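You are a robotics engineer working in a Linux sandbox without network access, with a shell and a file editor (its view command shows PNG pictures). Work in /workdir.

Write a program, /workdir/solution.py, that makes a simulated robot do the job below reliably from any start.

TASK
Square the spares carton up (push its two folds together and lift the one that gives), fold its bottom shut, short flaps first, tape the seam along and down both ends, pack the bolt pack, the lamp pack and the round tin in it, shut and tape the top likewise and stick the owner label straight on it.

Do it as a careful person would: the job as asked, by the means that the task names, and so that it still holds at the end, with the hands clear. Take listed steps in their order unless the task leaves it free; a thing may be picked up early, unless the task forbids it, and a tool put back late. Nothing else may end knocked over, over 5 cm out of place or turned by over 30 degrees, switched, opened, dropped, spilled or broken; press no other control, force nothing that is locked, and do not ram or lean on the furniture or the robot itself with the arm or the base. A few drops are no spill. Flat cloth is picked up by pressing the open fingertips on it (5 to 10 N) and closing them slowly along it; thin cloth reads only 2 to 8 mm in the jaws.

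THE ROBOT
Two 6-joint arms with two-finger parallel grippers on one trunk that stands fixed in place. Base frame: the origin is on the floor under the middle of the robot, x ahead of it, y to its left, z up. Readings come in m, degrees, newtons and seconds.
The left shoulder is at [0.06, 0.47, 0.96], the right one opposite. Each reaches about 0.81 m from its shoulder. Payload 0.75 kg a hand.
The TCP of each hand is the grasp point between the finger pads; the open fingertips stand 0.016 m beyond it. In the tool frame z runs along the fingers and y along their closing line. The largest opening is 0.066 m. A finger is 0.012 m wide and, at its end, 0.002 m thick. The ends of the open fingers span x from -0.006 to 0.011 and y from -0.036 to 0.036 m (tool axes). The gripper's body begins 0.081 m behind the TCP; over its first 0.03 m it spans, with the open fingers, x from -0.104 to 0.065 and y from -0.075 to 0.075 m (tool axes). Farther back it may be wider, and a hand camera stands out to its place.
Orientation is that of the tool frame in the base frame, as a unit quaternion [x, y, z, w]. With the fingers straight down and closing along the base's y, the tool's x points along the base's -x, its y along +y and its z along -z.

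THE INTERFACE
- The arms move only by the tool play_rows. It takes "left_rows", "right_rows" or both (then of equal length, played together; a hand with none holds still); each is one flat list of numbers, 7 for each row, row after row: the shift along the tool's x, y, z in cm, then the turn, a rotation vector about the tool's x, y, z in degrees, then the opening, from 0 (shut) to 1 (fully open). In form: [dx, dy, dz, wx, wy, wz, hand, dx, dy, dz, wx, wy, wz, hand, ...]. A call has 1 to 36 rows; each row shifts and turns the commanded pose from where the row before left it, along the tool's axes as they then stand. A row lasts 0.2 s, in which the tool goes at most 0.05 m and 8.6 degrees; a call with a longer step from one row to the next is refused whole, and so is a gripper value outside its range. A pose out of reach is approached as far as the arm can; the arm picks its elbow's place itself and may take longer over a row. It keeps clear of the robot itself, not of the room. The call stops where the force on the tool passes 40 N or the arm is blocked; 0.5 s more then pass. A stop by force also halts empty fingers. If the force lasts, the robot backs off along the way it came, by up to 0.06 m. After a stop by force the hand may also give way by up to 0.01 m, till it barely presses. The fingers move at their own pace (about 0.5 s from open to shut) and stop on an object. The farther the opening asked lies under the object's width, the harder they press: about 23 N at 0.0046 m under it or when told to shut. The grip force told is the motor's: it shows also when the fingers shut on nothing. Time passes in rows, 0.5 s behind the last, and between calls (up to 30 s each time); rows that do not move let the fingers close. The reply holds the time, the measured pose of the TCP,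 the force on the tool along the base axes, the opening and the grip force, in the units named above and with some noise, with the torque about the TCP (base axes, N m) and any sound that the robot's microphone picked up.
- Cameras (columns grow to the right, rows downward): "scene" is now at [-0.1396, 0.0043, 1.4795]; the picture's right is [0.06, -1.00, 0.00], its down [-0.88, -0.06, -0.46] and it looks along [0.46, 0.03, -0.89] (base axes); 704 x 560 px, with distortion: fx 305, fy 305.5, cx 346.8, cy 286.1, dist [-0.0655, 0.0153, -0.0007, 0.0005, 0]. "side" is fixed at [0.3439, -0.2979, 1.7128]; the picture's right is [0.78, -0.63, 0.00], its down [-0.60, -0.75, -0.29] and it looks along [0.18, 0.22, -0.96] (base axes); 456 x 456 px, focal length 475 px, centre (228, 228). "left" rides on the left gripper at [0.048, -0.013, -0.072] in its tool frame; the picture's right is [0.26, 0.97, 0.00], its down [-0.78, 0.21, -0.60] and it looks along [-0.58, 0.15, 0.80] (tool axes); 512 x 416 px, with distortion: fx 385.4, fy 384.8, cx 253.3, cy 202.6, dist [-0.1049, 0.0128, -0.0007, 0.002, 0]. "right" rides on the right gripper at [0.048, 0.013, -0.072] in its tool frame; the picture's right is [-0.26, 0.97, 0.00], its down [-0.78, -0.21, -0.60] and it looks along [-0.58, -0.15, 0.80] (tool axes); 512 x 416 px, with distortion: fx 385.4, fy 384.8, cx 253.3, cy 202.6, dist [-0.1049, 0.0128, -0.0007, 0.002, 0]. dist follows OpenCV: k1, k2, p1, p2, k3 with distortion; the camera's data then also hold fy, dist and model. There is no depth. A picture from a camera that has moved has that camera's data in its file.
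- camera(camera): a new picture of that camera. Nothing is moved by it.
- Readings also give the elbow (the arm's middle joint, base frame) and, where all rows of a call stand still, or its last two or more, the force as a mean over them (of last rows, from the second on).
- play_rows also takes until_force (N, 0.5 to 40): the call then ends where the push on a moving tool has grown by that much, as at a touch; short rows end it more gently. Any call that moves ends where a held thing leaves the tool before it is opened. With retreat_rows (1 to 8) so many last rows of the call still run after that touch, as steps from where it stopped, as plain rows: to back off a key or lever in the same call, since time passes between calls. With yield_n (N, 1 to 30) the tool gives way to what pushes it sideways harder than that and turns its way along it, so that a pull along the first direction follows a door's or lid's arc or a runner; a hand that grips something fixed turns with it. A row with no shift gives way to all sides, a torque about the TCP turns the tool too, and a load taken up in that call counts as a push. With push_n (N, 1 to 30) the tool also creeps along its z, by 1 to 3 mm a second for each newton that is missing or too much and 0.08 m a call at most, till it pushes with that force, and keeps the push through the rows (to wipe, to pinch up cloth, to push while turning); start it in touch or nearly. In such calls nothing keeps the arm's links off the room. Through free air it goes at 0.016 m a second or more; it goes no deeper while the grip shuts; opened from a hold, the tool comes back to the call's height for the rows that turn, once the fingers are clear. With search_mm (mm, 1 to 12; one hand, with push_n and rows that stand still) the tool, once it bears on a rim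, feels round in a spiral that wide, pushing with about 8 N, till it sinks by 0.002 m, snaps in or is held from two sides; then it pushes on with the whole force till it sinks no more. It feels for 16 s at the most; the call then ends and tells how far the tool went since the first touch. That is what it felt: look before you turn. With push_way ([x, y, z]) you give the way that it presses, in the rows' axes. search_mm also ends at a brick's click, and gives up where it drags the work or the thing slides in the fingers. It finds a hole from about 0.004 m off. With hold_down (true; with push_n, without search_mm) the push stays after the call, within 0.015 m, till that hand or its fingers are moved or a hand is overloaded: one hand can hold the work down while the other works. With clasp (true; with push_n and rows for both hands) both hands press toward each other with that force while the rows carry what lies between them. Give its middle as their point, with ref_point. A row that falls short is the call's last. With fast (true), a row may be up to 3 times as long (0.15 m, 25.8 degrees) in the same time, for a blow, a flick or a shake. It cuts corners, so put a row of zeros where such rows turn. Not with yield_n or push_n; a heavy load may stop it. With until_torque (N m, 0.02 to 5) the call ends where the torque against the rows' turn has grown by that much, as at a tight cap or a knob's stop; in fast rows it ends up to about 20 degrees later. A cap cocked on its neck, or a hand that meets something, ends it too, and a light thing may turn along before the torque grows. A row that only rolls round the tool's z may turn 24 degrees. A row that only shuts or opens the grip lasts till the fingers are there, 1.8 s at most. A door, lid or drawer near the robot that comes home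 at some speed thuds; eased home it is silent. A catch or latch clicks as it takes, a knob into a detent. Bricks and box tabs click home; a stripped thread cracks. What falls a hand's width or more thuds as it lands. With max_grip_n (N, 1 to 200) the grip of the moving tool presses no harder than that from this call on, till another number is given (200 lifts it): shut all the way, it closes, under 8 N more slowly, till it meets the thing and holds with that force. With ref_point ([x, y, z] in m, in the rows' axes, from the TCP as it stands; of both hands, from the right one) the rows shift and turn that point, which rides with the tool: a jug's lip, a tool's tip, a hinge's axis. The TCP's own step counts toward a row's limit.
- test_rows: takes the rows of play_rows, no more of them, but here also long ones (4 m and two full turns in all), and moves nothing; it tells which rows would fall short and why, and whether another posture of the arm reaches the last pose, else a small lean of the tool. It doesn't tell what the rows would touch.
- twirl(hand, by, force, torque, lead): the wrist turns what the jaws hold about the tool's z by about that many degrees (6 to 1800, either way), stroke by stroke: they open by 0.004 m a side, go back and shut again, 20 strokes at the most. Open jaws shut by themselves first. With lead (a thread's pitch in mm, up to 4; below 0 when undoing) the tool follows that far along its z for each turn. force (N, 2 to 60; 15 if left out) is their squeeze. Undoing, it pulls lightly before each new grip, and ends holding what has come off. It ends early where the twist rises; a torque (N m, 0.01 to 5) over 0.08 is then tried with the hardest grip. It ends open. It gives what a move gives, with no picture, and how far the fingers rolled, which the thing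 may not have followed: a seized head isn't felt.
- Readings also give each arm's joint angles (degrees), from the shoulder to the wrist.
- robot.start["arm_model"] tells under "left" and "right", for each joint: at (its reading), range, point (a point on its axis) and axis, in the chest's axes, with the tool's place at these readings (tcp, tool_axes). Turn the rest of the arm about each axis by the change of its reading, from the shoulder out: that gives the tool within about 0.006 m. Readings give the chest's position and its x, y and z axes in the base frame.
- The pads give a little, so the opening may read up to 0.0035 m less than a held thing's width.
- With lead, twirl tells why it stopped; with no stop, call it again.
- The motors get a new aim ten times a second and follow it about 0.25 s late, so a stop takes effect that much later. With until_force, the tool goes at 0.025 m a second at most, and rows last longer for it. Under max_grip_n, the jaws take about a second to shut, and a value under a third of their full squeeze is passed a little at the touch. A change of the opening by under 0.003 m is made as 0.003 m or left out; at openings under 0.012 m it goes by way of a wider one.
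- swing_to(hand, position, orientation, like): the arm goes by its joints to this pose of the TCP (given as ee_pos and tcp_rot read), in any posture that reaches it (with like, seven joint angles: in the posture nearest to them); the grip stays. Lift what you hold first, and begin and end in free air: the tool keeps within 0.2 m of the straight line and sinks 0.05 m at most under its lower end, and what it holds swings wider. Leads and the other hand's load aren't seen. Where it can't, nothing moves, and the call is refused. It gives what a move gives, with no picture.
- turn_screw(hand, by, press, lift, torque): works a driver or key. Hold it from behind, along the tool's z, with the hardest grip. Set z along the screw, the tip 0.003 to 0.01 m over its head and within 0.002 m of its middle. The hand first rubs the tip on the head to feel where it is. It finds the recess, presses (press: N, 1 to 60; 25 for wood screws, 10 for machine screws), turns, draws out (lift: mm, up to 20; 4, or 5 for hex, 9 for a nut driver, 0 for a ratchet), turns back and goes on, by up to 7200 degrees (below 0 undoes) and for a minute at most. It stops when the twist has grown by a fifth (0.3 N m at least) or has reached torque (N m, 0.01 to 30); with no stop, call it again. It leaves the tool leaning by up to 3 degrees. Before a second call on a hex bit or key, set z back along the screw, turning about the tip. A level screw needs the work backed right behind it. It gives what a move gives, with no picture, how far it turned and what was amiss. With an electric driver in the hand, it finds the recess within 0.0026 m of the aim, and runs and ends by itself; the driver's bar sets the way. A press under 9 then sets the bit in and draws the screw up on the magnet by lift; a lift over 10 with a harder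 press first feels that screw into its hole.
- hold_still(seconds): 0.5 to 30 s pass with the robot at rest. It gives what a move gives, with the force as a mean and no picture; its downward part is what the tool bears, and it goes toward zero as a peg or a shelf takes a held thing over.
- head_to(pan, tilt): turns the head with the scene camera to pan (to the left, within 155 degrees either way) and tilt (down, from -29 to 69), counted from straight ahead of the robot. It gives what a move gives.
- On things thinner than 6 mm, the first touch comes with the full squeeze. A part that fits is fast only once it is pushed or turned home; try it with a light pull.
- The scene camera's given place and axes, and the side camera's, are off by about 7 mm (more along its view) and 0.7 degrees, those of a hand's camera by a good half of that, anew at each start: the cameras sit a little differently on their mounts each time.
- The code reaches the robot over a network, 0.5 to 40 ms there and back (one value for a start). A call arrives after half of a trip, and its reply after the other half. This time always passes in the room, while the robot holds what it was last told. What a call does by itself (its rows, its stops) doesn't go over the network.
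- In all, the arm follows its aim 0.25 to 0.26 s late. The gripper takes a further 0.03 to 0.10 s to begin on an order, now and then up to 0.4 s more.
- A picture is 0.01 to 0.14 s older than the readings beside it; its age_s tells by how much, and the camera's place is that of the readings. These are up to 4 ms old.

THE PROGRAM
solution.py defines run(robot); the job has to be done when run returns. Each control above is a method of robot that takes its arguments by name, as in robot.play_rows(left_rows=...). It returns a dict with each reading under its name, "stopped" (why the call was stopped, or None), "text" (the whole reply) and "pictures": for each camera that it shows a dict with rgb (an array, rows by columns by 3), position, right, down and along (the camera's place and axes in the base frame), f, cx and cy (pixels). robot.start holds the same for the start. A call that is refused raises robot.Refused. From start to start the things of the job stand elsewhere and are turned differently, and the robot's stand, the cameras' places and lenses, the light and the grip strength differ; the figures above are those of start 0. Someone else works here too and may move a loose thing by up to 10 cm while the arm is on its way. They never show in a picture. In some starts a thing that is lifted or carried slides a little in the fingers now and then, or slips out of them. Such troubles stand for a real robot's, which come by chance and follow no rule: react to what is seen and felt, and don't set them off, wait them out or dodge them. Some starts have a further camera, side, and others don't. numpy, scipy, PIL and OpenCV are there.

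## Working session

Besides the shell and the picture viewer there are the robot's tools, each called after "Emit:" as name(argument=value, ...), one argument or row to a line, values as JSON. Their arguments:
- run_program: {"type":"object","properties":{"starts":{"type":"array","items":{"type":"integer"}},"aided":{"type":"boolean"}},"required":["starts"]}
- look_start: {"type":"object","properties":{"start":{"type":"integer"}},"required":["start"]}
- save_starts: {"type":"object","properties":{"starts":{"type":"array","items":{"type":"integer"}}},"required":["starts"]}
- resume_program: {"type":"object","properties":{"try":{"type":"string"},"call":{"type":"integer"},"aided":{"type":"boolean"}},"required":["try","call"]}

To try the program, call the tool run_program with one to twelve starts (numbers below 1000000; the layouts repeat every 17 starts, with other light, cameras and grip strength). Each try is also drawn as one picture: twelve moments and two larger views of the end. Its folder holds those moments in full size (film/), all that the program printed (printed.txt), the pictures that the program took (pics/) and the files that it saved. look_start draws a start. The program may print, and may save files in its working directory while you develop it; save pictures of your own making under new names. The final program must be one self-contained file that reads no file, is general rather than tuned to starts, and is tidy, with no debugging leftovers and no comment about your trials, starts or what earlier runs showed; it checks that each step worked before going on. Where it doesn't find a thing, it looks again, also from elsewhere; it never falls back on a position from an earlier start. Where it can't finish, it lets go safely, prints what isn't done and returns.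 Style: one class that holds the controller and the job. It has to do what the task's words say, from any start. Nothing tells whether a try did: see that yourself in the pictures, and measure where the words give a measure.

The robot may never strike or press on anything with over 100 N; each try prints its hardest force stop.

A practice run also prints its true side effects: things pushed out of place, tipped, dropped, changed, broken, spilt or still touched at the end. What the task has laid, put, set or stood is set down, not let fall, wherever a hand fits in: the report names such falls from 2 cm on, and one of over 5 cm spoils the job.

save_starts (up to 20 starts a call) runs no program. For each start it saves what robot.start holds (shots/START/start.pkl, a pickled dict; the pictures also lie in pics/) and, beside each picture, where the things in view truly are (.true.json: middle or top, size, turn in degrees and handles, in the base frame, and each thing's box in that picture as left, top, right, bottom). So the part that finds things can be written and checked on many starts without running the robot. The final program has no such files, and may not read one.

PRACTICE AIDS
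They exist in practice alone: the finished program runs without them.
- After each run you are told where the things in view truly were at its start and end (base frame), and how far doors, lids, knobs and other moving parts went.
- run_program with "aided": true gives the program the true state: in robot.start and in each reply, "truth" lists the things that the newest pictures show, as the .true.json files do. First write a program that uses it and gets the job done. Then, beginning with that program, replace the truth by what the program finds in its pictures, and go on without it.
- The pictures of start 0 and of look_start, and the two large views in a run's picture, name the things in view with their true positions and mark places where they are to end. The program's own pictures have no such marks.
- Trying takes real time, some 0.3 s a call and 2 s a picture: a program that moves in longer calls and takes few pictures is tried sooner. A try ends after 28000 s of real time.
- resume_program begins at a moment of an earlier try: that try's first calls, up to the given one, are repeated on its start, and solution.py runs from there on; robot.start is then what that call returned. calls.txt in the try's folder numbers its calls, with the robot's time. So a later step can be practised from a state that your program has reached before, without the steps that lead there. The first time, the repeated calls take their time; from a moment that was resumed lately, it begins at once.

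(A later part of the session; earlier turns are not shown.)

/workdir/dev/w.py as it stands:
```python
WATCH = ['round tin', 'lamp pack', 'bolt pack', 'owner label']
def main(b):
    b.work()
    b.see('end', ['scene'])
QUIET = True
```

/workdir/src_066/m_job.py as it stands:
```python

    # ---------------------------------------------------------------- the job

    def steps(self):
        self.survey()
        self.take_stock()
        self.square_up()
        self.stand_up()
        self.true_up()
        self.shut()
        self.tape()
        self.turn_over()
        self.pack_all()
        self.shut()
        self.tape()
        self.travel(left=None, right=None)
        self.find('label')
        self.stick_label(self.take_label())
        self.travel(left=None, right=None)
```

```bash
cd /workdir && cat src/m_job.py src/d_motion.py
```

```text
    # ---------------------------------------------------------------- the job

    def stand_clear(self):
        """Puts what the hands hold back where it was taken, lets go of all else and parks the arms."""
        for hand, arm in self.arm.items():
            if len(arm.held) or np.abs(arm.q - PARKED).max() > 5:
                self.move(**{hand: self.shifted(hand, O)})
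                if not len(arm.held):
                    self.release(hand)
                    continue
                self.move(speed=0.08, **{hand: self.eased(hand, self.shifted(hand, 0.1 * Z))})
                if arm.load[0] == GUN_MASS:
                    self.put_gun_back()
                else:
                    self.travel(**{hand: arm.back})
                    self.move(speed=0.05, **{hand: arm.back})
                    self.release(hand)
        self.travel(left=None, right=None)

    def work(self):
        """Does the steps of the job in their order; where one fails, lets go and tells what is not done."""
        steps = [('looking the table over', self.survey, self.take_stock),
                 ('squaring the carton up', self.square_up, self.stand_up, self.true_up),
                 ('folding the bottom shut', self.shut), ('taping the bottom', self.tape),
                 ('packing', self.turn_over, self.pack_all),
                 ('folding the top shut', self.shut), ('taping the top', self.tape), ('labelling', self.label)]
        for k, (_, *parts) in enumerate(steps):
            try:
                for part in parts:
                    part()
            except Exception as trouble:
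                self.note(traceback.format_exc()[-1500:], None)
                print(f'Stopped, as {trouble}. Not done:', ', '.join(step[0] for step in steps[k:]))
                return self.give_up()

    def give_up(self):
        try:
            self.stand_clear()
        except Exception as trouble:
            print(f'The hands are not clear, as {trouble}.')
class Packer:
    """The controller of both arms, and the job."""

    def __init__(self, robot):
        self.robot = robot
        self.reply = robot.start
        self.head = None
        self.box = None
        self.depth = None
        self.gun_grip = None
        self.gun_swivel = 0.0
        self.things = {}
        self.sounds = ''
        self.arm = {}
        for hand in HANDS:
            arm = self.arm[hand] = SimpleNamespace(
                offset=np.zeros(6), shift=np.zeros(3), mount=np.zeros(6), slip=np.zeros(6), push=np.zeros(3),
                load=(0.0, np.zeros(3)), held=np.zeros((0, 3)), nose=np.zeros(3), back=None, grip=self.width(hand),
                command=self.reading(hand))
            arm.q = self.joints(hand)

    # -------------------------------------------------------------- the arms

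    def reading(self, hand):
        return (np.array(self.reply[hand + '_ee_pos']),
                Rotation.from_quat(self.reply[hand + '_tcp_rot']).as_matrix())

    def width(self, hand):
        return float(self.reply[hand + '_gripper_width'])

    def force(self, hand):
        return np.array(self.reply[hand + '_force'])

    def read_joints(self, hand):
        """The joint readings, sharpened by the finer reading of the TCP."""
        q = np.delete(np.array(self.reply[hand + '_joint angles'], float), 2)
        p, _, points, axes = chain(hand, q)
        J = np.radians(np.cross(axes, p - points).T)
        return q + J.T @ np.linalg.solve(J @ J.T + 4e-6 * np.eye(3), self.reading(hand)[0] - p)

    def joints(self, hand):
        return self.read_joints(hand) + self.arm[hand].offset

    def placed(self, hand, q):
        p, R = fk(hand, q)
        return p + self.arm[hand].shift, R

    def pose(self, hand):
        """Where the tool truly is."""
        return self.placed(hand, self.joints(hand))

    def aim(self, hand):
        """Where the tool was last sent."""
        return self.placed(hand, self.arm[hand].q)

    def miss(self, hand):
        return self.pose(hand)[0] - self.aim(hand)[0]

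    def solve(self, hand, p, R, near=None):
        return ik(hand, p - self.arm[hand].shift, R, near)

    def lead(self, hand, q, slip, push):
        """How far the command must lead the joints against friction, weight and a wanted push."""
        p, R, points, axes = chain(hand, q)
        mass, centre = self.arm[hand].load

        def torque(at, force):
            return (np.cross(at - points, force) * axes).sum(1)

        own = (torque((points[1] + points[2]) / 2, -7.85 * Z) * [1, 1, 0, 0, 0, 0]
               + torque((points[2] + points[3]) / 2, -7.36 * Z) * [1, 1, 1, 0, 0, 0]
               + torque(points[3] + R @ [-0.015, 0, 0.09], -7.36 * Z))
        carried = torque(p + R @ centre, -9.81 * mass * Z)
        return (slip * (FRICTION + LOAD_FRICTION * np.abs(own + carried)) - DROOP * own
                + np.degrees((torque(p + R @ self.arm[hand].nose, push) - carried) / STIFFNESS))

    def rows_for(self, paths):
        """The rows for lists of (joints, opening, push) of equal length, and the step that each row belongs to."""
        rows, steps = {hand: [] for hand in paths}, []
        for k, states in enumerate(zip(*paths.values())):
            moves = {}
            for hand, (q, grip, push) in zip(paths, states):
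                arm = self.arm[hand]
                arm.slip, arm.q, arm.push = np.clip(arm.slip + (q - arm.q) / 0.15, -1, 1), q, push
                (p0, R0), arm.command = arm.command, fk(hand, q - arm.offset + self.lead(hand, q, arm.slip, push))
                moves[hand] = (R0, arm.command[0] - p0, turn_of(R0.T @ arm.command[1]), np.clip(grip / JAW, 0, 1))
            parts = 1 + int(max(max(np.linalg.norm(d) / 0.049, np.linalg.norm(w) / 8.5) for _, d, w, _ in moves.values()))
            steps += [k] * parts
            for hand, (R0, d, w, opening) in moves.items():
                rows[hand] += [[*((R0 @ turned(w * i / parts)).T @ d * 100 / parts), *(w / parts), opening]
                               for i in range(parts)]
        return rows, steps

    def play(self, paths, **options):
        """Plays lists of (joints, opening, push), one list a hand. Returns why it stopped, or None.

        A flap that gives way in the jaws counts with the robot as a lost thing; the hands go on after such a stop."""
        count, self.sounds = max(len(path) for path in paths.values()), ''
        paths = {hand: path + path[-1:] * (count - len(path)) for hand, path in paths.items()}
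        for _ in range(6):
            rows, steps = self.rows_for(paths)
            for part in np.array_split(np.arange(len(steps)), -(-len(steps) // 36)):
                self.reply = self.robot.play_rows(
                    **{hand + '_rows': [float(v) for i in part for v in rows[hand][i]] for hand in paths}, **options)
                self.sounds += ' '.join(re.findall('heard: (.*)', self.reply['text']))
                short = re.search(r'out of reach.*?row (\d+)', self.reply['text'])
                stopped = self.reply['stopped'] or (short and 'a pose was out of reach')
                if stopped:
                    break
            row = re.search(r'stopped in row (\d+)', self.reply['text']) or short
            last = part[min(int(row[1]), len(part)) - 1 if row else -1]
            for hand in paths:
                self.arm[hand].grip = rows[hand][last][6] * JAW
            if stopped:
                self.take_over(paths, HANDS if self.reply['stopped'] else paths)
            if 'left the tool' not in str(stopped):
                break
            for hand in paths:
                if len(self.arm[hand].held):
                    self.reply = self.robot.hold_still(seconds=1.0)
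                    if self.width(hand) < 0.012:
                        self.unload(hand)
                        raise RuntimeError(f'the {hand} hand lost what it held')
            paths = {hand: path[steps[last]:] for hand, path in paths.items()}
        return stopped

    def take_over(self, moving, halted):
        """Starts afresh from the measured poses, as the robot does after a stop; a resting hand presses again."""
        for hand in halted:
            arm = self.arm[hand]
            arm.command = self.reading(hand)
            if hand in moving:
                arm.q, arm.slip, arm.push = self.joints(hand), np.zeros(6), np.zeros(3)
        for hand in set(halted) - set(moving):
            arm = self.arm[hand]
            rows, _ = self.rows_for({hand: [(arm.q, arm.grip, arm.push)]})
            self.reply = self.robot.play_rows(**{hand + '_rows': np.ravel(rows[hand]).tolist()})

    def traverse(self, hand, path):
        """Plays one hand's path; where the wrist is nearly straight, rows leave its way open, so it goes by its joints."""
        arm, swing = self.arm[hand], False
        for straight, steps in itertools.groupby(path, lambda step: abs(step[0][4]) < 13):
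            steps = list(steps)
            if swing:
                arm.q = steps[0][0]
                aim = arm.q - arm.offset + self.lead(hand, arm.q, arm.slip, O)
                p, R = arm.command = fk(hand, aim)
                self.reply = self.robot.swing_to(hand=hand, position=p.tolist(), like=np.insert(aim, 2, 0).tolist(),
                                                 orientation=Rotation.from_matrix(R).as_quat().tolist())
                self.note('swung')
                if self.reply['stopped']:
                    self.take_over([hand], HANDS)
                    return self.reply['stopped']
            swing = straight
            stopped = None if straight else self.play({hand: steps})
            if stopped:
                return stopped
        return None

    def plan(self, goals, speed, spin, start=None):
        """Joint paths along straight lines through the waypoints, the hands in step; None if out of reach."""
        state, paths = {}, {hand: [] for hand in goals}
        for hand in goals:
            arm = self.arm[hand]
            q = arm.q if start is None else start[hand]
            state[hand] = (q, way(*self.placed(hand, q), arm.grip, arm.push))
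        for k in range(max(len(ways) for ways in goals.values())):
            legs = {}
            for hand, ways in goals.items():
                a, b = state[hand][1], ways[min(k, len(ways) - 1)]
                legs[hand] = (a, b, turn_of(a.R.T @ b.R))
            count = max(1, int(np.ceil(5 * max(max(np.linalg.norm(b.p - a.p) / speed, np.linalg.norm(w) / spin)
                                               for a, b, w in legs.values()) - 1e-6)))
            for hand, (a, b, w) in legs.items():
                q, grip = state[hand][0], a.grip if b.grip is None else b.grip
                for t in np.arange(1, count + 1) / count:
                    before, q = q, self.solve(hand, a.p + t * (b.p - a.p), a.R @ turned(t * w), q)
                    if margin(q) < 0 or np.abs(q - before).max() > 50:
                        return None
                    paths[hand].append((q, grip, a.push + t * (b.push - a.push)))
                state[hand] = (q, way(b.p, b.R, grip, b.push))
        return paths

    def move(self, speed=0.15, spin=35.0, options=None, **goals):
        """Moves one hand or both through waypoints. Returns why it stopped, or None."""
        goals = {hand: ways if isinstance(ways, list) else [ways] for hand, ways in goals.items()}
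        paths = self.plan(goals, speed, spin)
        if paths is None:
            raise RuntimeError('a pose is out of reach of the ' + ' or '.join(goals) + ' arm')
        return self.play(paths, **(options or {}))

    def swing(self, **goals):
        """Moves by the joints to postures, given as (joints, opening)."""
        return self.play({hand: self.sweep(hand, self.arm[hand].q, q, self.arm[hand].grip if grip is None else grip)
                          for hand, (q, grip) in goals.items()})

    def trim(self, *hands, gain=0.7):
        """In free air: learns from the miss how the robot's command differs from the one kept here."""
        for hand in hands:
            arm = self.arm[hand]
            (p, R), (p0, R0) = fk(hand, self.read_joints(hand)), fk(hand, arm.q - arm.offset)
            arm.command = (arm.command[0] + gain * (p - p0), turned(gain * turn_of(R @ R0.T)) @ arm.command[1])

    def settle(self, *hands, within=0.0012, tries=3):
        """In free air: corrects the hands until they are where they were sent."""
        for _ in range(tries):
            paths = {}
            for hand in hands:
                arm = self.arm[hand]
                if within < np.linalg.norm(self.miss(hand)) < 0.025:
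                    self.trim(hand)
                    paths[hand] = [(arm.q, arm.grip, arm.push)]
                    arm.q = self.joints(hand)
            if not paths:
                return
            self.play(paths)

    def jaws(self, force=None, **openings):
        """Opens or shuts the jaws where they are."""
        options = {} if force is None else {'max_grip_n': force}
        return self.play({hand: [(self.arm[hand].q, grip, self.arm[hand].push)] * 2
                          for hand, grip in openings.items()}, **options)

    def shifted(self, hand, by, grip=None):
        p, R = self.aim(hand)
        return way(p + by, R, grip)

    def unload(self, hand):
        arm = self.arm[hand]
        arm.load, arm.held, arm.nose = (0.0, np.zeros(3)), np.zeros((0, 3)), np.zeros(3)
```

```bash
cd /workdir && cat src/f_plan.py src/g_find.py src/e_see.py
```

```text
    # --------------------------------------------------------- keeping clear

    def links(self, hand, q):
        """Points along the forearm and the upper arm."""
        points = chain(hand, q)[2] + self.arm[hand].shift
        return np.vstack([np.linspace(points[3], points[2], 10), np.linspace(points[2], points[1], 8)[:5]])

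    def room(self, hand, q, opening, bodies):
        """How far the arm in this posture, with what it holds, stays from the bodies."""
        p, R = self.placed(hand, q)
        points = p + np.vstack([hand_skin(opening), self.arm[hand].held]) @ R.T
        return min(gap(points, bodies), gap(self.links(hand, q), bodies) - 0.04)

    def other_arm(self, hand):
        other = HANDS[hand == 'left']
        arm = self.arm[other]
        p, R = self.placed(other, arm.q)
        shapes = [*finger_points(arm.grip), *HAND_BLOCKS] + [arm.held] * (len(arm.held) > 0)
        bodies = [body(p + R @ (c.min(0) + c.max(0)) / 2, R, np.ptp(c, axis=0)) for c in shapes]
        joints = chain(other, arm.q)[2]
        return bodies + [body((a + b) / 2, frame(b - a, y=rz(SIDE[other] * arm.q[0]) @ Y), (0.08, 0.08, 0.36))
                         for a, b in ((joints[1], joints[2]), (joints[2], joints[3]))]

    def around(self, *but):
        """All that stands on the table, but for the things named."""
        bodies = [body(thing.p + thing.R @ part.p, thing.R @ part.R, part.size) for name, thing in self.things.items()
                  if name not in but for part in (KINDS[name].solids if name in KINDS else [FEEDER])]
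        return bodies if 'carton' in but or self.box is None else bodies + panels(self.box)

    def eased(self, hand, w):
        """The waypoint, leant about the fingertips toward the shoulder as far as the arm's reach demands."""
        tip = w.p + TIP * w.R[:, 2]
        axis = unit(np.cross(w.R[:, 2], tip - SHOULDER[hand]))
        for lean in range(0, 60, 2):
            R = turned(lean * axis) @ w.R
            if np.linalg.norm(tip - (TIP + HAND) * R[:, 2] - SHOULDER[hand]) < 0.595:
                break
        return tip_way(tip, R, w.grip, w.push)

    def follow(self, hand, ways):
        """The postures in which the arm can go straight through all the waypoints, or None."""
        first = self.solve(hand, ways[0].p, ways[0].R)
        for q in () if first is None else sorted((first, flipped(first)), key=lambda q: abs(q[3]) - 60 * (q[4] > 0)):
            postures, fine = [], True
            for a, b in zip(ways[:1] + ways, ways):
                turn = turn_of(a.R.T @ b.R)
                count = 1 + int(max(np.linalg.norm(b.p - a.p) / 0.03, np.linalg.norm(turn) / 10))
                for t in np.arange(1, count + 1) / count:
                    if fine:
                        before, q = q, self.solve(hand, a.p + t * (b.p - a.p), a.R @ turned(t * turn), q)
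                        fine = margin(q) > 5 and abs(q[4]) > 13 and np.abs(q - before).max() < 45
                postures.append(q)
            if fine:
                return postures
        return None

    def choose(self, hand, options, bodies, enough=0.015):
        """Of (cost, waypoints, value) options: the value of the cheapest one in reach with enough room."""
        best = (-np.inf, None)
        for cost, ways, value in sorted(options, key=lambda option: option[0]):
            score = enough - cost
            if score <= best[0]:
                break
            postures = self.follow(hand, ways)
            for q, w in zip(postures or (), ways):
                if score > best[0]:
                    score = min(score, self.room(hand, q, w.grip or 0.0, bodies) - cost)
            if postures and score > best[0]:
                best = (score, value, cost)
        if best[1] is None:
            raise RuntimeError(f'the {hand} arm does not reach the work')
        self.note(f'chose {hand} room {best[0] + best[2]:.4f} cost {best[2]:.4f}', None)
        return best[1]

    def sweep(self, hand, q0, q1, grip):
        """A path that moves all joints evenly, but for the wrist's rolls, which rest while it straightens."""
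        if q0[4] * q1[4] < 0 and np.abs(q1 - q0)[[3, 5]].max() > 1:
            a, b = (q0 + (q1 - q0) * np.clip((q0[4] - bend) / (q0[4] - q1[4]), 0, 1)
                    for bend in np.sign(q0[4]) * np.array([14, -14]))
            a[[3, 5]] = b[[3, 5]] = (a + b)[[3, 5]] / 2
            return self.sweep(hand, q0, a, grip) + self.sweep(hand, a, b, grip) + self.sweep(hand, b, q1, grip)
        poses = [fk(hand, q0 + t * (q1 - q0)) for t in np.linspace(0, 1, 9)]
        count = 1 + int(8 * max(max(np.linalg.norm(b[0] - a[0]) / 0.04, np.linalg.norm(turn_of(a[1].T @ b[1])) / 8)
                                for a, b in zip(poses, poses[1:])))
        count = max(count, int(np.abs(q1 - q0).max() / 12))
        return [(q0 + (q1 - q0) * k / count, grip, np.zeros(3)) for k in range(1, count + 1)]

    def route(self, hand, goal, grip, bodies):
        """A path through free air to a posture, on which a load's weight does not turn it in the jaws."""
        start, (mass, centre) = self.arm[hand].q, self.arm[hand].load
        need = min(0.025, *(self.room(hand, q, grip, bodies) - 0.003 for q in (start, goal)))

        def raised(q, by):
            p, R = self.placed(hand, q)
            return self.solve(hand, p + by * (Z + 0.3 * unit((SHOULDER[hand] - p) * [1, 1, 0])), R, q)

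        detours = [[]]
        for by in (0.05, 0.1, 0.16, 0.24):
            detours += [[raised(goal, by)], [raised(start, by)], [raised(start, by), raised(goal, by)]]
        detours += [[PARKED], [STRETCHED]] + [[raised(start, by), PARKED, raised(goal, by)] for by in (0.05, 0.1, 0.16)]
        chance = np.random.default_rng(0)
        detours += [[q + chance.normal(0, 18, 6) for q in (start, goal)] for _ in range(150)]
        for detour in detours:
            if all(margin(q) > 0 for q in detour):
                stops = [start, *detour, goal]
                path = [step for a, b in zip(stops, stops[1:]) for step in self.sweep(hand, a, b, grip)]
                postures = [start] + [step[0] for step in path]
                postures += [(a + b) / 2 for a, b in zip(postures, postures[1:])]
                if (all(9.81 * mass * abs(np.cross(centre, fk(hand, q)[1][2])[1]) < 0.18 for q in postures)
                        and all(self.room(hand, q, grip, bodies) >= need for q in postures)):
                    return path
        raise RuntimeError(f'the {hand} arm finds no free way')

    def release(self, hand):
        """Opens a hand where it is and lifts it clear."""
        self.unload(hand)
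        self.jaws(200, **{hand: min(JAW, self.width(hand) + 0.03)})
        self.move(**{hand: self.eased(hand, self.shifted(hand, 0.09 * Z))})

    def travel(self, but=(), **goals):
        """Takes the hands through free air to the first of the waypoints ahead of them; for None, parks them."""
        starts, paths = {hand: self.arm[hand].q for hand in goals}, {}
        try:
            for hand, ways in goals.items():
                postures = [PARKED] if ways is None else self.follow(hand, ways)
                if postures is None:
                    raise RuntimeError(f'a pose is out of reach of the {hand} arm')
                q, grip = postures[0], self.arm[hand].grip if ways is None or ways[0].grip is None else ways[0].grip
                paths[hand] = self.route(hand, q, grip, [*FURNITURE, *self.around(*but), *self.other_arm(hand)])
                self.arm[hand].q = q
            apart = len(paths) == 2 and all(abs(q[4]) >= 13 for path in paths.values() for q, _, _ in path)
            for k in range(max(map(len, paths.values())) if apart else 0):
                (q, grip, _), (self.arm['right'].q, _, _) = (paths[h][min(k, len(paths[h]) - 1)] for h in HANDS)
                apart = apart and self.room('left', q, grip, self.other_arm('left')) > 0.01
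        finally:
            for hand, q in starts.items():
                self.arm[hand].q = q
        if self.play(paths) if apart else any(self.traverse(hand, path) for hand, path in paths.items()):
            raise RuntimeError('an arm was stopped on its way')
        self.trim(*paths, gain=0.4)

    # ------------------------------------------------------ finding the things

    def sight(self, view, colours, *but):
        """A view, where it shows the colours, and where neither the arms nor other things than those named are."""
        others = silhouette(view, [corners_of(part) for part in self.around(*but)], 1)
        return view, coloured(view, colours), view.free * (1 - others) * outline_mask(view, BENCH)

    def locate(self, name, view):
        """Looks for a thing in a view and notes its place. Tells whether it was there."""
        looks, old = KINDS[name], self.things.get(name, way((0.45, 0, 0), I))
        own = ('label', 'feeder') if name == 'label' else (name,)
        yaw = heading(old.R[:, 0])
        sight, model = self.sight(view, looks.colours, *own), placing(looks.parts, TABLE + looks.height)
        x, quality = match([sight], model, [*old.p[:2], yaw], [(turn,) for turn in looks.turns], (0.02, 0.02, 8))
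        inside = silhouette(view, model(x)) * sight[2] > 0
        vivid = {colour: 1.0 for colour in looks.colours if colour != 'white'} or looks.colours
        self.note(f'  {name} by {view.camera}: {(x * [1000, 1000, 1]).round(1)} q {quality:.2f} c {coloured(view, vivid)[inside].sum() / max(1, inside.sum()):.2f}', None)
        if quality < 0.42 or coloured(view, vivid)[inside].sum() <= 0.06 * inside.sum():
            return False
        yaw += wrap(x[2] - yaw, 360 if name == 'gun' else 180) * (name != 'round tin')
        self.things.update(dict.fromkeys(own, way((*x[:2], TABLE + looks.height), rz(yaw))))
        return True

    def locate_carton(self, view, turns=(0,), skews=()):
        """Looks for the carton in a view and notes its place, and its corner angle if some are given to try."""
        box = self.box
        x, quality = match([self.sight(view, {'brown': 1.0}, 'carton', 'leaflet', 'label', 'feeder', *GOODS)],
                           lambda x: [corners_of(part) for part in panels(rested(box, x))],
                           [*box.p[:2], 0, box.skew, 0, 0, 0, 0],
                           [(turn, skew, 0, 0, 0, 0) for turn in turns for skew in skews or (box.skew,)],
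                           (0.02, 0.02, 6, 6 if skews else 0.3, *[0.3 + 3 * box.R[2, 2]] * 4))
        self.note(f'  carton by {view.camera}: {show(rested(box, x[:4]))} q {quality:.2f}', None)
        if quality > 0.5:
            self.box = rested(box, x[:4])
        return quality > 0.5

    def views(self, hands):
        """One new view after another: by the head, by the head with these hands out of the way, and by the hands."""
        yield self.look('scene')
        if hands:
            self.travel(**dict.fromkeys(hands))
        yield self.look('scene')
        for hand in hands:
            for q in SURVEY[[8, 6, 3]]:
                bodies = [*FURNITURE, *self.around(), *self.other_arm(hand)]
                if self.room(hand, q, JAW, bodies) > 0.02:
                    self.traverse(hand, self.route(hand, q, JAW, bodies))
                    yield self.look(hand)
            self.travel(**{hand: None})

    def find(self, *names, hands=HANDS):
        missing = list(names)
        for view in self.views(hands):
            missing = [name for name in missing if not self.locate(name, view)]
            if not missing:
                return
        raise RuntimeError('the ' + ' and the '.join(missing) + ' cannot be found')

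    def find_carton(self, turns=(-10, 0, 10), skews=(), hands=HANDS):
        if not any(self.locate_carton(view, turns, skews) for view in self.views(hands)):
            raise RuntimeError('the carton is not seen as it should be')
        self.note('seen')

    def take_stock(self):
        """Finds the flat carton and all else on the table, and chooses how far out to work."""
        self.box = lying(np.array([0.45, 0.2, TABLE]), 0, 2)
        self.find_carton(range(-30, 31, 6))
        self.find(*KINDS)
        self.depth = float(np.clip(self.things['leaflet'].p[0] - 0.25, 0.42, 0.45))

    def approach(self, hand, name, plan, camera=None):
        """Takes a hand to the first of the waypoints that a plan gives for a thing, and looks from there.

        Returns the plan, fitted to the thing's place as seen from close by; if the thing was moved, a new plan."""
        for _ in range(5):
            (ways, *rest), old = plan(), self.things[name]
            self.travel(**{hand: ways})
            self.settle(hand)
            if not self.locate(name, self.look(camera or hand)):
                self.find(name, hands=(hand,))
            new = self.things[name]
            if alike(old, new):
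                Q = new.R @ old.R.T
                return [way(new.p + Q @ (w.p - old.p), Q @ w.R, w.grip) for w in ways], *rest
        raise RuntimeError(f'the {name} does not stay where it is seen')

    def grasp(self, hand, name, plan, width, force):
        """Lowers the open hand round a thing as planned and grips it; where that fails, looks for it again."""
        for _ in range(4):
            ways, *rest = self.approach(hand, name, plan)
            seen = self.things[name]
            if not self.move(speed=0.06, options=CAUTIOUS, **{hand: ways[:2]}):
                self.locate(name, self.look(hand))
                if alike(seen, self.things[name]):
                    self.things[name] = seen
                    self.jaws(force, **{hand: 0.0})
                    self.note('gripped')
                    if abs(self.width(hand) - width) < 0.008:
                        return ways, *rest
            self.release(hand)
            self.travel(**{hand: None})
            self.find(name, hands=(hand,))
        raise RuntimeError(f'the {name} cannot be taken')

    def approach_carton(self, plan):
        """Takes the hands to the first waypoints of a plan, and plans anew if the carton was moved meanwhile."""
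        old, (goals, *rest) = self.box, plan()
        self.travel(**goals)
        self.locate_carton(self.look('scene'), range(-30, 31, 10))
        new, self.box = self.box, old
        if not alike(old, new):
            self.travel(left=None, right=None)
            self.find_carton(range(-40, 41, 8))
            goals, *rest = plan()
            self.travel(**goals)
        return goals, *rest

    def inspect(self, hand, target, eyes):
        """A view of a spot from the first of the places to which the hand's camera can well be taken."""
        options = []
        for (k, eye), turn in itertools.product(enumerate(eyes), range(0, 360, 20)):
            w = moved(looking(hand, eye, target, rz(turn) @ X), 0, JAW)
            options.append((1e-3 * k, [w], [w]))
        self.travel(**{hand: self.choose(hand, options, [*FURNITURE, *self.around(), *self.other_arm(hand)], 0.03)})
        return self.look(hand)
    # ----------------------------------------------------------- calibration

    def look(self, camera):
        """A new picture, with the camera's true place and the robot's own parts masked."""
        view = view_of(self.robot.camera(camera=camera)['pictures'][camera])
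        view.camera = camera
        if camera == 'scene':
            self.mask_arms(view)
        else:
            view.read, view.opening = self.read_joints(camera), self.width(camera)
            self.place_camera(view)
            self.mask_arms(view)
        return view

    def camera_pose(self, hand, read):
        p, R = self.placed(hand, read + self.arm[hand].offset)
        c, C = mounted(hand, self.arm[hand].mount)
        return p + R @ c, R @ C

    def place_camera(self, view):
        view.p, view.R = self.camera_pose(view.camera, view.read)

    def arm_parts(self, hand, q, opening):
        """The arm as convex bodies, the fingers first."""
        p, R, points, axes = chain(hand, q)
        p, points = p + self.arm[hand].shift, points + self.arm[hand].shift
        parts = [p + corners @ R.T for corners in (*finger_points(opening), *HAND_BLOCKS)]
        for a, b in ((points[3], points[2]), (points[2], points[1])):
            axes = frame(b - a, y=rz(SIDE[hand] * q[0]) @ Y)
            parts.append(a + block((-0.04, 0.04), (-0.04, 0.04), (-0.03, np.linalg.norm(b - a) + 0.03)) @ axes.T)
        return parts

    def mask_arms(self, view):
        if view.camera == 'scene' and self.head is not None:
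            view.p, view.R = self.head
        for hand in HANDS:
            parts = self.arm_parts(hand, self.joints(hand), self.width(hand))
            own = hand == view.camera
            for corners in parts[:2] if own else parts:
                grow = (30 if self.head is None else 9) if own else 2 if view.camera == 'scene' else 6
                view.free &= 1 - outline_mask(view, corners, grow)

    def park(self, *hands):
        self.swing(**{hand: (PARKED, None) for hand in hands})
        self.trim(*hands, gain=0.5)

    def survey(self):
        """Looks the table over with both hands, and works out where the hands and cameras truly are."""
        self.reply = self.robot.head_to(pan=0, tilt=50)
        self.park(*HANDS)
        scene, views = self.look('scene'), []
        for q in SURVEY:
            self.swing(left=(q, JAW), right=(q, JAW))
            self.trim(*HANDS, gain=0.3)
            views += [self.look(hand) for hand in HANDS]
        self.park(*HANDS)
        self.calibrate_arms(views)
        self.calibrate_head(scene, views)

    def calibrate_arms(self, views):
        first, second, ray1, ray2 = table_matches(views)
        spread = np.tile([1, 0.5, 0.5, 3, 3, 3, 0.005, 0.005, 0.005, 0.3, 0.3, 0.3, 0.001, 0.001, 0.002], 2)
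        aims = {hand: self.arm[hand].q - self.arm[hand].offset for hand in HANDS}

        def misfit(x):
            for hand, values in zip(HANDS, np.split(x * spread, 2)):
                self.arm[hand].offset, self.arm[hand].mount, self.arm[hand].shift = np.split(values, [6, 12])
            p, R = (np.array(a) for a in zip(*(self.camera_pose(view.camera, view.read) for view in views)))

            def spot(k, ray):
                d = np.einsum('nij,nj->ni', R[k], ray)
                return (p[k] + d * ((TABLE - p[k, 2]) / d[:, 2])[:, None])[:, :2]

            return np.concatenate([(spot(first, ray1) - spot(second, ray2)).ravel() / 0.002, x])

        x = np.zeros(len(spread))
        for scale in (10.0, 0.5):
            x = least_squares(misfit, x, loss='soft_l1', f_scale=scale, max_nfev=12).x
        miss = 0.002 * np.median(np.abs(misfit(x)))
        if miss > 0.0015:
            raise RuntimeError('the hand cameras disagree about the table')
        for hand in HANDS:
            self.arm[hand].q = aims[hand] + self.arm[hand].offset
        for view in views:
            self.place_camera(view)

    def calibrate_head(self, scene, views):
        """Fits the scene camera to the table as the hand cameras saw it."""
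        step, half = 0.002, 22
        grid = level_grid(0.12, 1.05, -0.75, 0.75, TABLE, step)
        textures, seen = (np.sum(a, 0, dtype=np.float32) for a in zip(*(grain(v, grid, 1.4, 10) for v in views)))
        known = textures / np.maximum(seen, 1)
        p, R = scene.p, scene.R
        spread = np.array([0.008, 0.008, 0.008, 0.7, 0.7, 0.7])
        for reach in (22, 3):
            texture, bare = grain(scene, grid, 0.8, 10)
            spots, pixels = [], []
            edge = half + reach
            for i in range(edge, grid.shape[0] - edge, 18):
                for j in range(edge, grid.shape[1] - edge, 18):
                    patch = np.s_[i - half:i + half + 1, j - half:j + half + 1]
                    if ((seen[patch] > 0) & (bare[patch] > 0)).mean() < 0.85:
                        continue
                    score = cv2.matchTemplate(texture[i - edge:i + edge + 1, j - edge:j + edge + 1], known[patch],
                                              cv2.TM_CCOEFF_NORMED)
                    a, b = np.unravel_index(score.argmax(), score.shape)
                    if score[a, b] > 0.55 and 0 < min(a, b) and max(a, b) < 2 * reach:
                        shift = np.array([a + peak(*score[a - 1:a + 2, b]), b + peak(*score[a, b - 1:b + 2]), reach])
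                        spots.append(grid[i, j])
                        pixels.append(project(scene, grid[i, j] - step * (shift - reach)))
            if len(spots) < 20:
                raise RuntimeError('the scene camera does not show enough of the table')
            spots, pixels = np.array(spots), np.array(pixels)

            def misfit(x, keep):
                scene.p, scene.R = p + (x * spread)[:3], turned((x * spread)[3:]) @ R
                return np.concatenate([(project(scene, spots[keep]) - pixels[keep]).ravel() / 0.3, x])

            x, keep, every = np.zeros(6), np.ones(len(spots), bool), slice(None)
            for limit in (4.0, 1.5, 1.0):
                x = least_squares(misfit, x, loss='soft_l1', f_scale=0.7, args=(keep,), max_nfev=30).x
                miss = np.linalg.norm(misfit(x, every)[:-6].reshape(-1, 2), axis=1)
                keep = miss < max(limit, np.median(miss))
        self.head = (scene.p, scene.R)
```

```bash
cd /workdir && ./mk dev/w.py && cat dev/dev.py dev/truth.py | head -150
```

```text
import pickle, time, traceback
np.set_printoptions(precision=4, suppress=True, linewidth=200)
DOWN = frame(-Z, Y)
class Spy:
    def __init__(self, robot, n=0):
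        self.r, self.n, self.start, self.Refused = robot, n, robot.start, robot.Refused
        self.truth = robot.start.get('truth', [])
    def __getattr__(self, name):
        f = getattr(self.r, name)
        def g(**k):
            r = f(**k)
            self.n += 1
            self.truth = r.get('truth', self.truth)
            extra = [l for l in r['text'].split('\n') if l and not l.startswith(('t:', 'left_', 'right_', 'left joints', 'right joints', 'chest', 'head', 'taken', 'stops so far'))]
            if extra: print(f'   #{self.n}', ' / '.join(extra).replace(' (the readings are from after the stop); the commanded pose is now the measured one', '')[:200])
            return r
        return g

class Dev(Packer):
    def __init__(self, robot, resume=None, call=0):
        Packer.__init__(self, Spy(robot, call))
        self.states = {}
        if resume:
            import glob
            S = pickle.load(open(glob.glob(f'/workdir/runs/{resume}*/states.pkl')[0], 'rb'))
            k = max(n for n in S if n <= call)
            self.__dict__.update(pickle.loads(S[k]))
            self.states = {n: v for n, v in S.items() if n <= k}
            for a in self.arm.values(): a.__dict__.setdefault('held', np.zeros((0, 3))); a.__dict__.setdefault('nose', np.zeros(3))
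    def keep(self):
        self.states[self.robot.n] = pickle.dumps({k: v for k, v in self.__dict__.items() if k not in ('robot', 'reply', 'states') and not k.startswith('_') and not callable(v)})
    def play(self, paths, **o):
        r = Packer.play(self, paths, **o)
        self.keep()
        return r
    def move(self, speed=0.15, spin=35.0, options=None, **goals):
        try:
            return Packer.move(self, speed, spin, options, **goals)
        except RuntimeError:
            for h, g in goals.items():
                print('   from', h, self.arm[h].q.round())
                for w in (g if isinstance(g, list) else [g])[:14]:
                    q = self.solve(h, w.p, w.R); print('   ', w.p, None if q is None else q.round())
            raise
    def look(self, camera):
        v = Packer.look(self, camera)
        v.truth, v.n = self.T(), self.robot.n
        v.tools = {h: self.pose(h) for h in HANDS}
        self._views = getattr(self, '_views', []) + [v]
        return v
    def T(self):
        return {t['name'].replace('spares carton', '').strip(): t for t in self.robot.truth}
    def see(self, tag, cams=(), hands=HANDS):
        for c in cams: self.robot.camera(camera=c) if c == 'side' else self.look(c)
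        T = self.T()
        s = f"#{self.robot.n} {tag}"
        for h in hands:
            p, R = self.pose(h)
            s += f" {h[0].upper()}{(p*1000).round().astype(int)}e{((p-self.aim(h)[0])*1000).round().astype(int)}F{np.round(self.force(h)).astype(int)}w{self.width(h)*1000:.0f}"
        c = true_box(T)
        if c: s += ' | ' + show(c)
        s += ' ' + ' '.join(''.join(w[0] for w in n.split()[:2]) + f"{t['now']:.0f}" for n, t in sorted(T.items()) if 'flap' in n and abs(t['now']) > 1.5)
        for n in WATCH:
            if n in T and np.abs(np.subtract(T[n]['centre'], LAST.get(n, 0))).max() > .002:
                LAST[n] = T[n]['centre']; s += f" {n[:4]}{(np.array(T[n]['centre'])*1000).round().astype(int)}y{T[n]['yaw']:.0f}"
        print(' '.join(s.split()).replace('[ ', '['), flush=True)
        self.keep()
        return T

def run(robot):
    b = Dev(robot, *RESUME)
    try:
        main(b)
    except Exception:
        print(''.join(traceback.format_exc().splitlines(True)[-12:]))
    pickle.dump(b.states, open('states.pkl', 'wb'))
    b.keep(); pickle.dump(b.states, open('states.pkl', 'wb'))
    pickle.dump(getattr(b, '_views', []), open('views.pkl', 'wb'))
    if QUIET: print('\n' * 3000)
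RESUME = ()
WATCH = ()
LAST = {}
QUIET = False
def peek(b, hand, eye, target, tag='v'):
    best = None
    for a in range(0, 360, 20):
        w = looking(hand, np.array(eye, float), target, rz(a) @ X + 0.01 * Z)
        q = b.solve(hand, w.p, w.R)
        if margin(q) > 3:
            low = min(p[:, 2].min() for p in b.arm_parts(hand, q, JAW))
            s = min(low, 0.80) - 0.0001 * np.abs(q - b.arm[hand].q).sum()
            if low > 0.785 and (best is None or s > best[0]): best = (s, q)
    if best is None: print('no view', eye); return
    b.swing(**{hand: (best[1], None)}); b.see(tag, [hand], hands=[hand])
def _note(self, tag, cams=()): print(tag) if cams is None else self.see(tag, cams)
Dev.note = _note
FAKE = False
def sync(b, tag='sync'):
    T = b.see(tag, ['scene', 'side'] if 'side' in b.robot.start['pictures'] or SIDECAM else ['scene'], [])
    if not FAKE and true_box(T):
        b.box = true_box(T)
        if b.box.R[2, 2] > 0.99: b.box.R = rz(heading(b.box.R[:, 0]))
SIDECAM = True
def _follow(self, hand, ways):
    r = Packer.follow(self, hand, ways)
    if r is None and VERBOSE:
        print('  no:', ' | '.join(f"{np.linalg.norm(w.p - HAND * w.R[:, 2] - SHOULDER[hand]):.3f}" + ('' if self.solve(hand, w.p, w.R) is None else str(self.solve(hand, w.p, w.R)[[1, 3, 4, 5]].round().astype(int).tolist())) for w in ways[:3] + ways[-2:]))
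    return r
Dev.follow = _follow
VERBOSE = False
def true_grip(b):
    t = b.T().get('red tape gun')
    if not t: return b.gun_grip
    p, R = b.pose('right')
    c, h = (np.array(t['centre']) - p) @ R, (np.array(t['handles'][0]) - p) @ R
    x = unit((c - h) * [1, 0, 1]); G = np.column_stack([x, -Y, np.cross(x, -Y)])
    return way(-c @ G, G.T)
def gun(b, tag, cams=()):
    b.see(tag, cams)
    t = b.T().get('red tape gun')
    if not t: return
    p, R = b.pose('right'); G = R @ b.gun_grip.R.T
    c, h = np.array(t['centre']), np.array(t['handles'][0])
    u, v = G @ unit([0.0943, 0.017, 0]), unit(c - h)
    w = np.degrees(np.arcsin(np.cross(u, v))); G2 = turned(w) @ G
    r = (c + G2 @ ROLLER - b.box.p) @ b.box.R - (HIGH / 2 + BOARD / 2) * Z
    print('    roller', (r * 1000).round().astype(int).tolist(), 'grip', ((p - c) @ G2 * 1000).round().astype(int).tolist(), 'pitch,twist', (w @ G)[1:].round(1).tolist(),
          'lean', round(np.degrees(np.arctan2(-G2[:, 0] @ b.box.R[:, 0], -G2[2, 0]))), 'M', (np.array(b.reply['right_moment']) @ G).round(2).tolist(), 'w', b.width('right'), b.reply.get('right_grasp_force'))
def _note(self, tag, cams=()):
    if cams is None: print(tag)
    elif self.arm['right'].load[0] == GUN_MASS: gun(self, tag, cams)
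    else: self.see(tag, cams)
Dev.note = _note
def _gih(self):
    gun(self, 'in hand', ['right']); self.carry_gun(true_grip(self))
if not hasattr(Packer, 'see_gun_in_hand'): Dev.see_gun_in_hand = _gih

def true_box(T):
    names = ('left', 'back', 'right', 'front')
    flaps = [[T.get(f'{n} {e} flap', {}).get('now', 0) for n in names] for e in ('top', 'bottom')]
    def pairs(skew):
        P = panels(carton(np.zeros(3), np.eye(3), skew, flaps)); A = []; B = []
        for k, n in enumerate(names):
            t = T.get('' if n == 'front' else n + ' wall')
            if t: A.append(P[k].p); B.append(t['centre'])
            for j, e in enumerate(('top', 'bottom')):
                t, f = T.get(f'{n} {e} flap'), P[4 + 4 * j + k]
                if t: A += [f.p, f.p - f.R[:, 1] * FLAP / 2]; B += [t['centre'], t['pivot']]
        return np.array(A), np.array(B)
```

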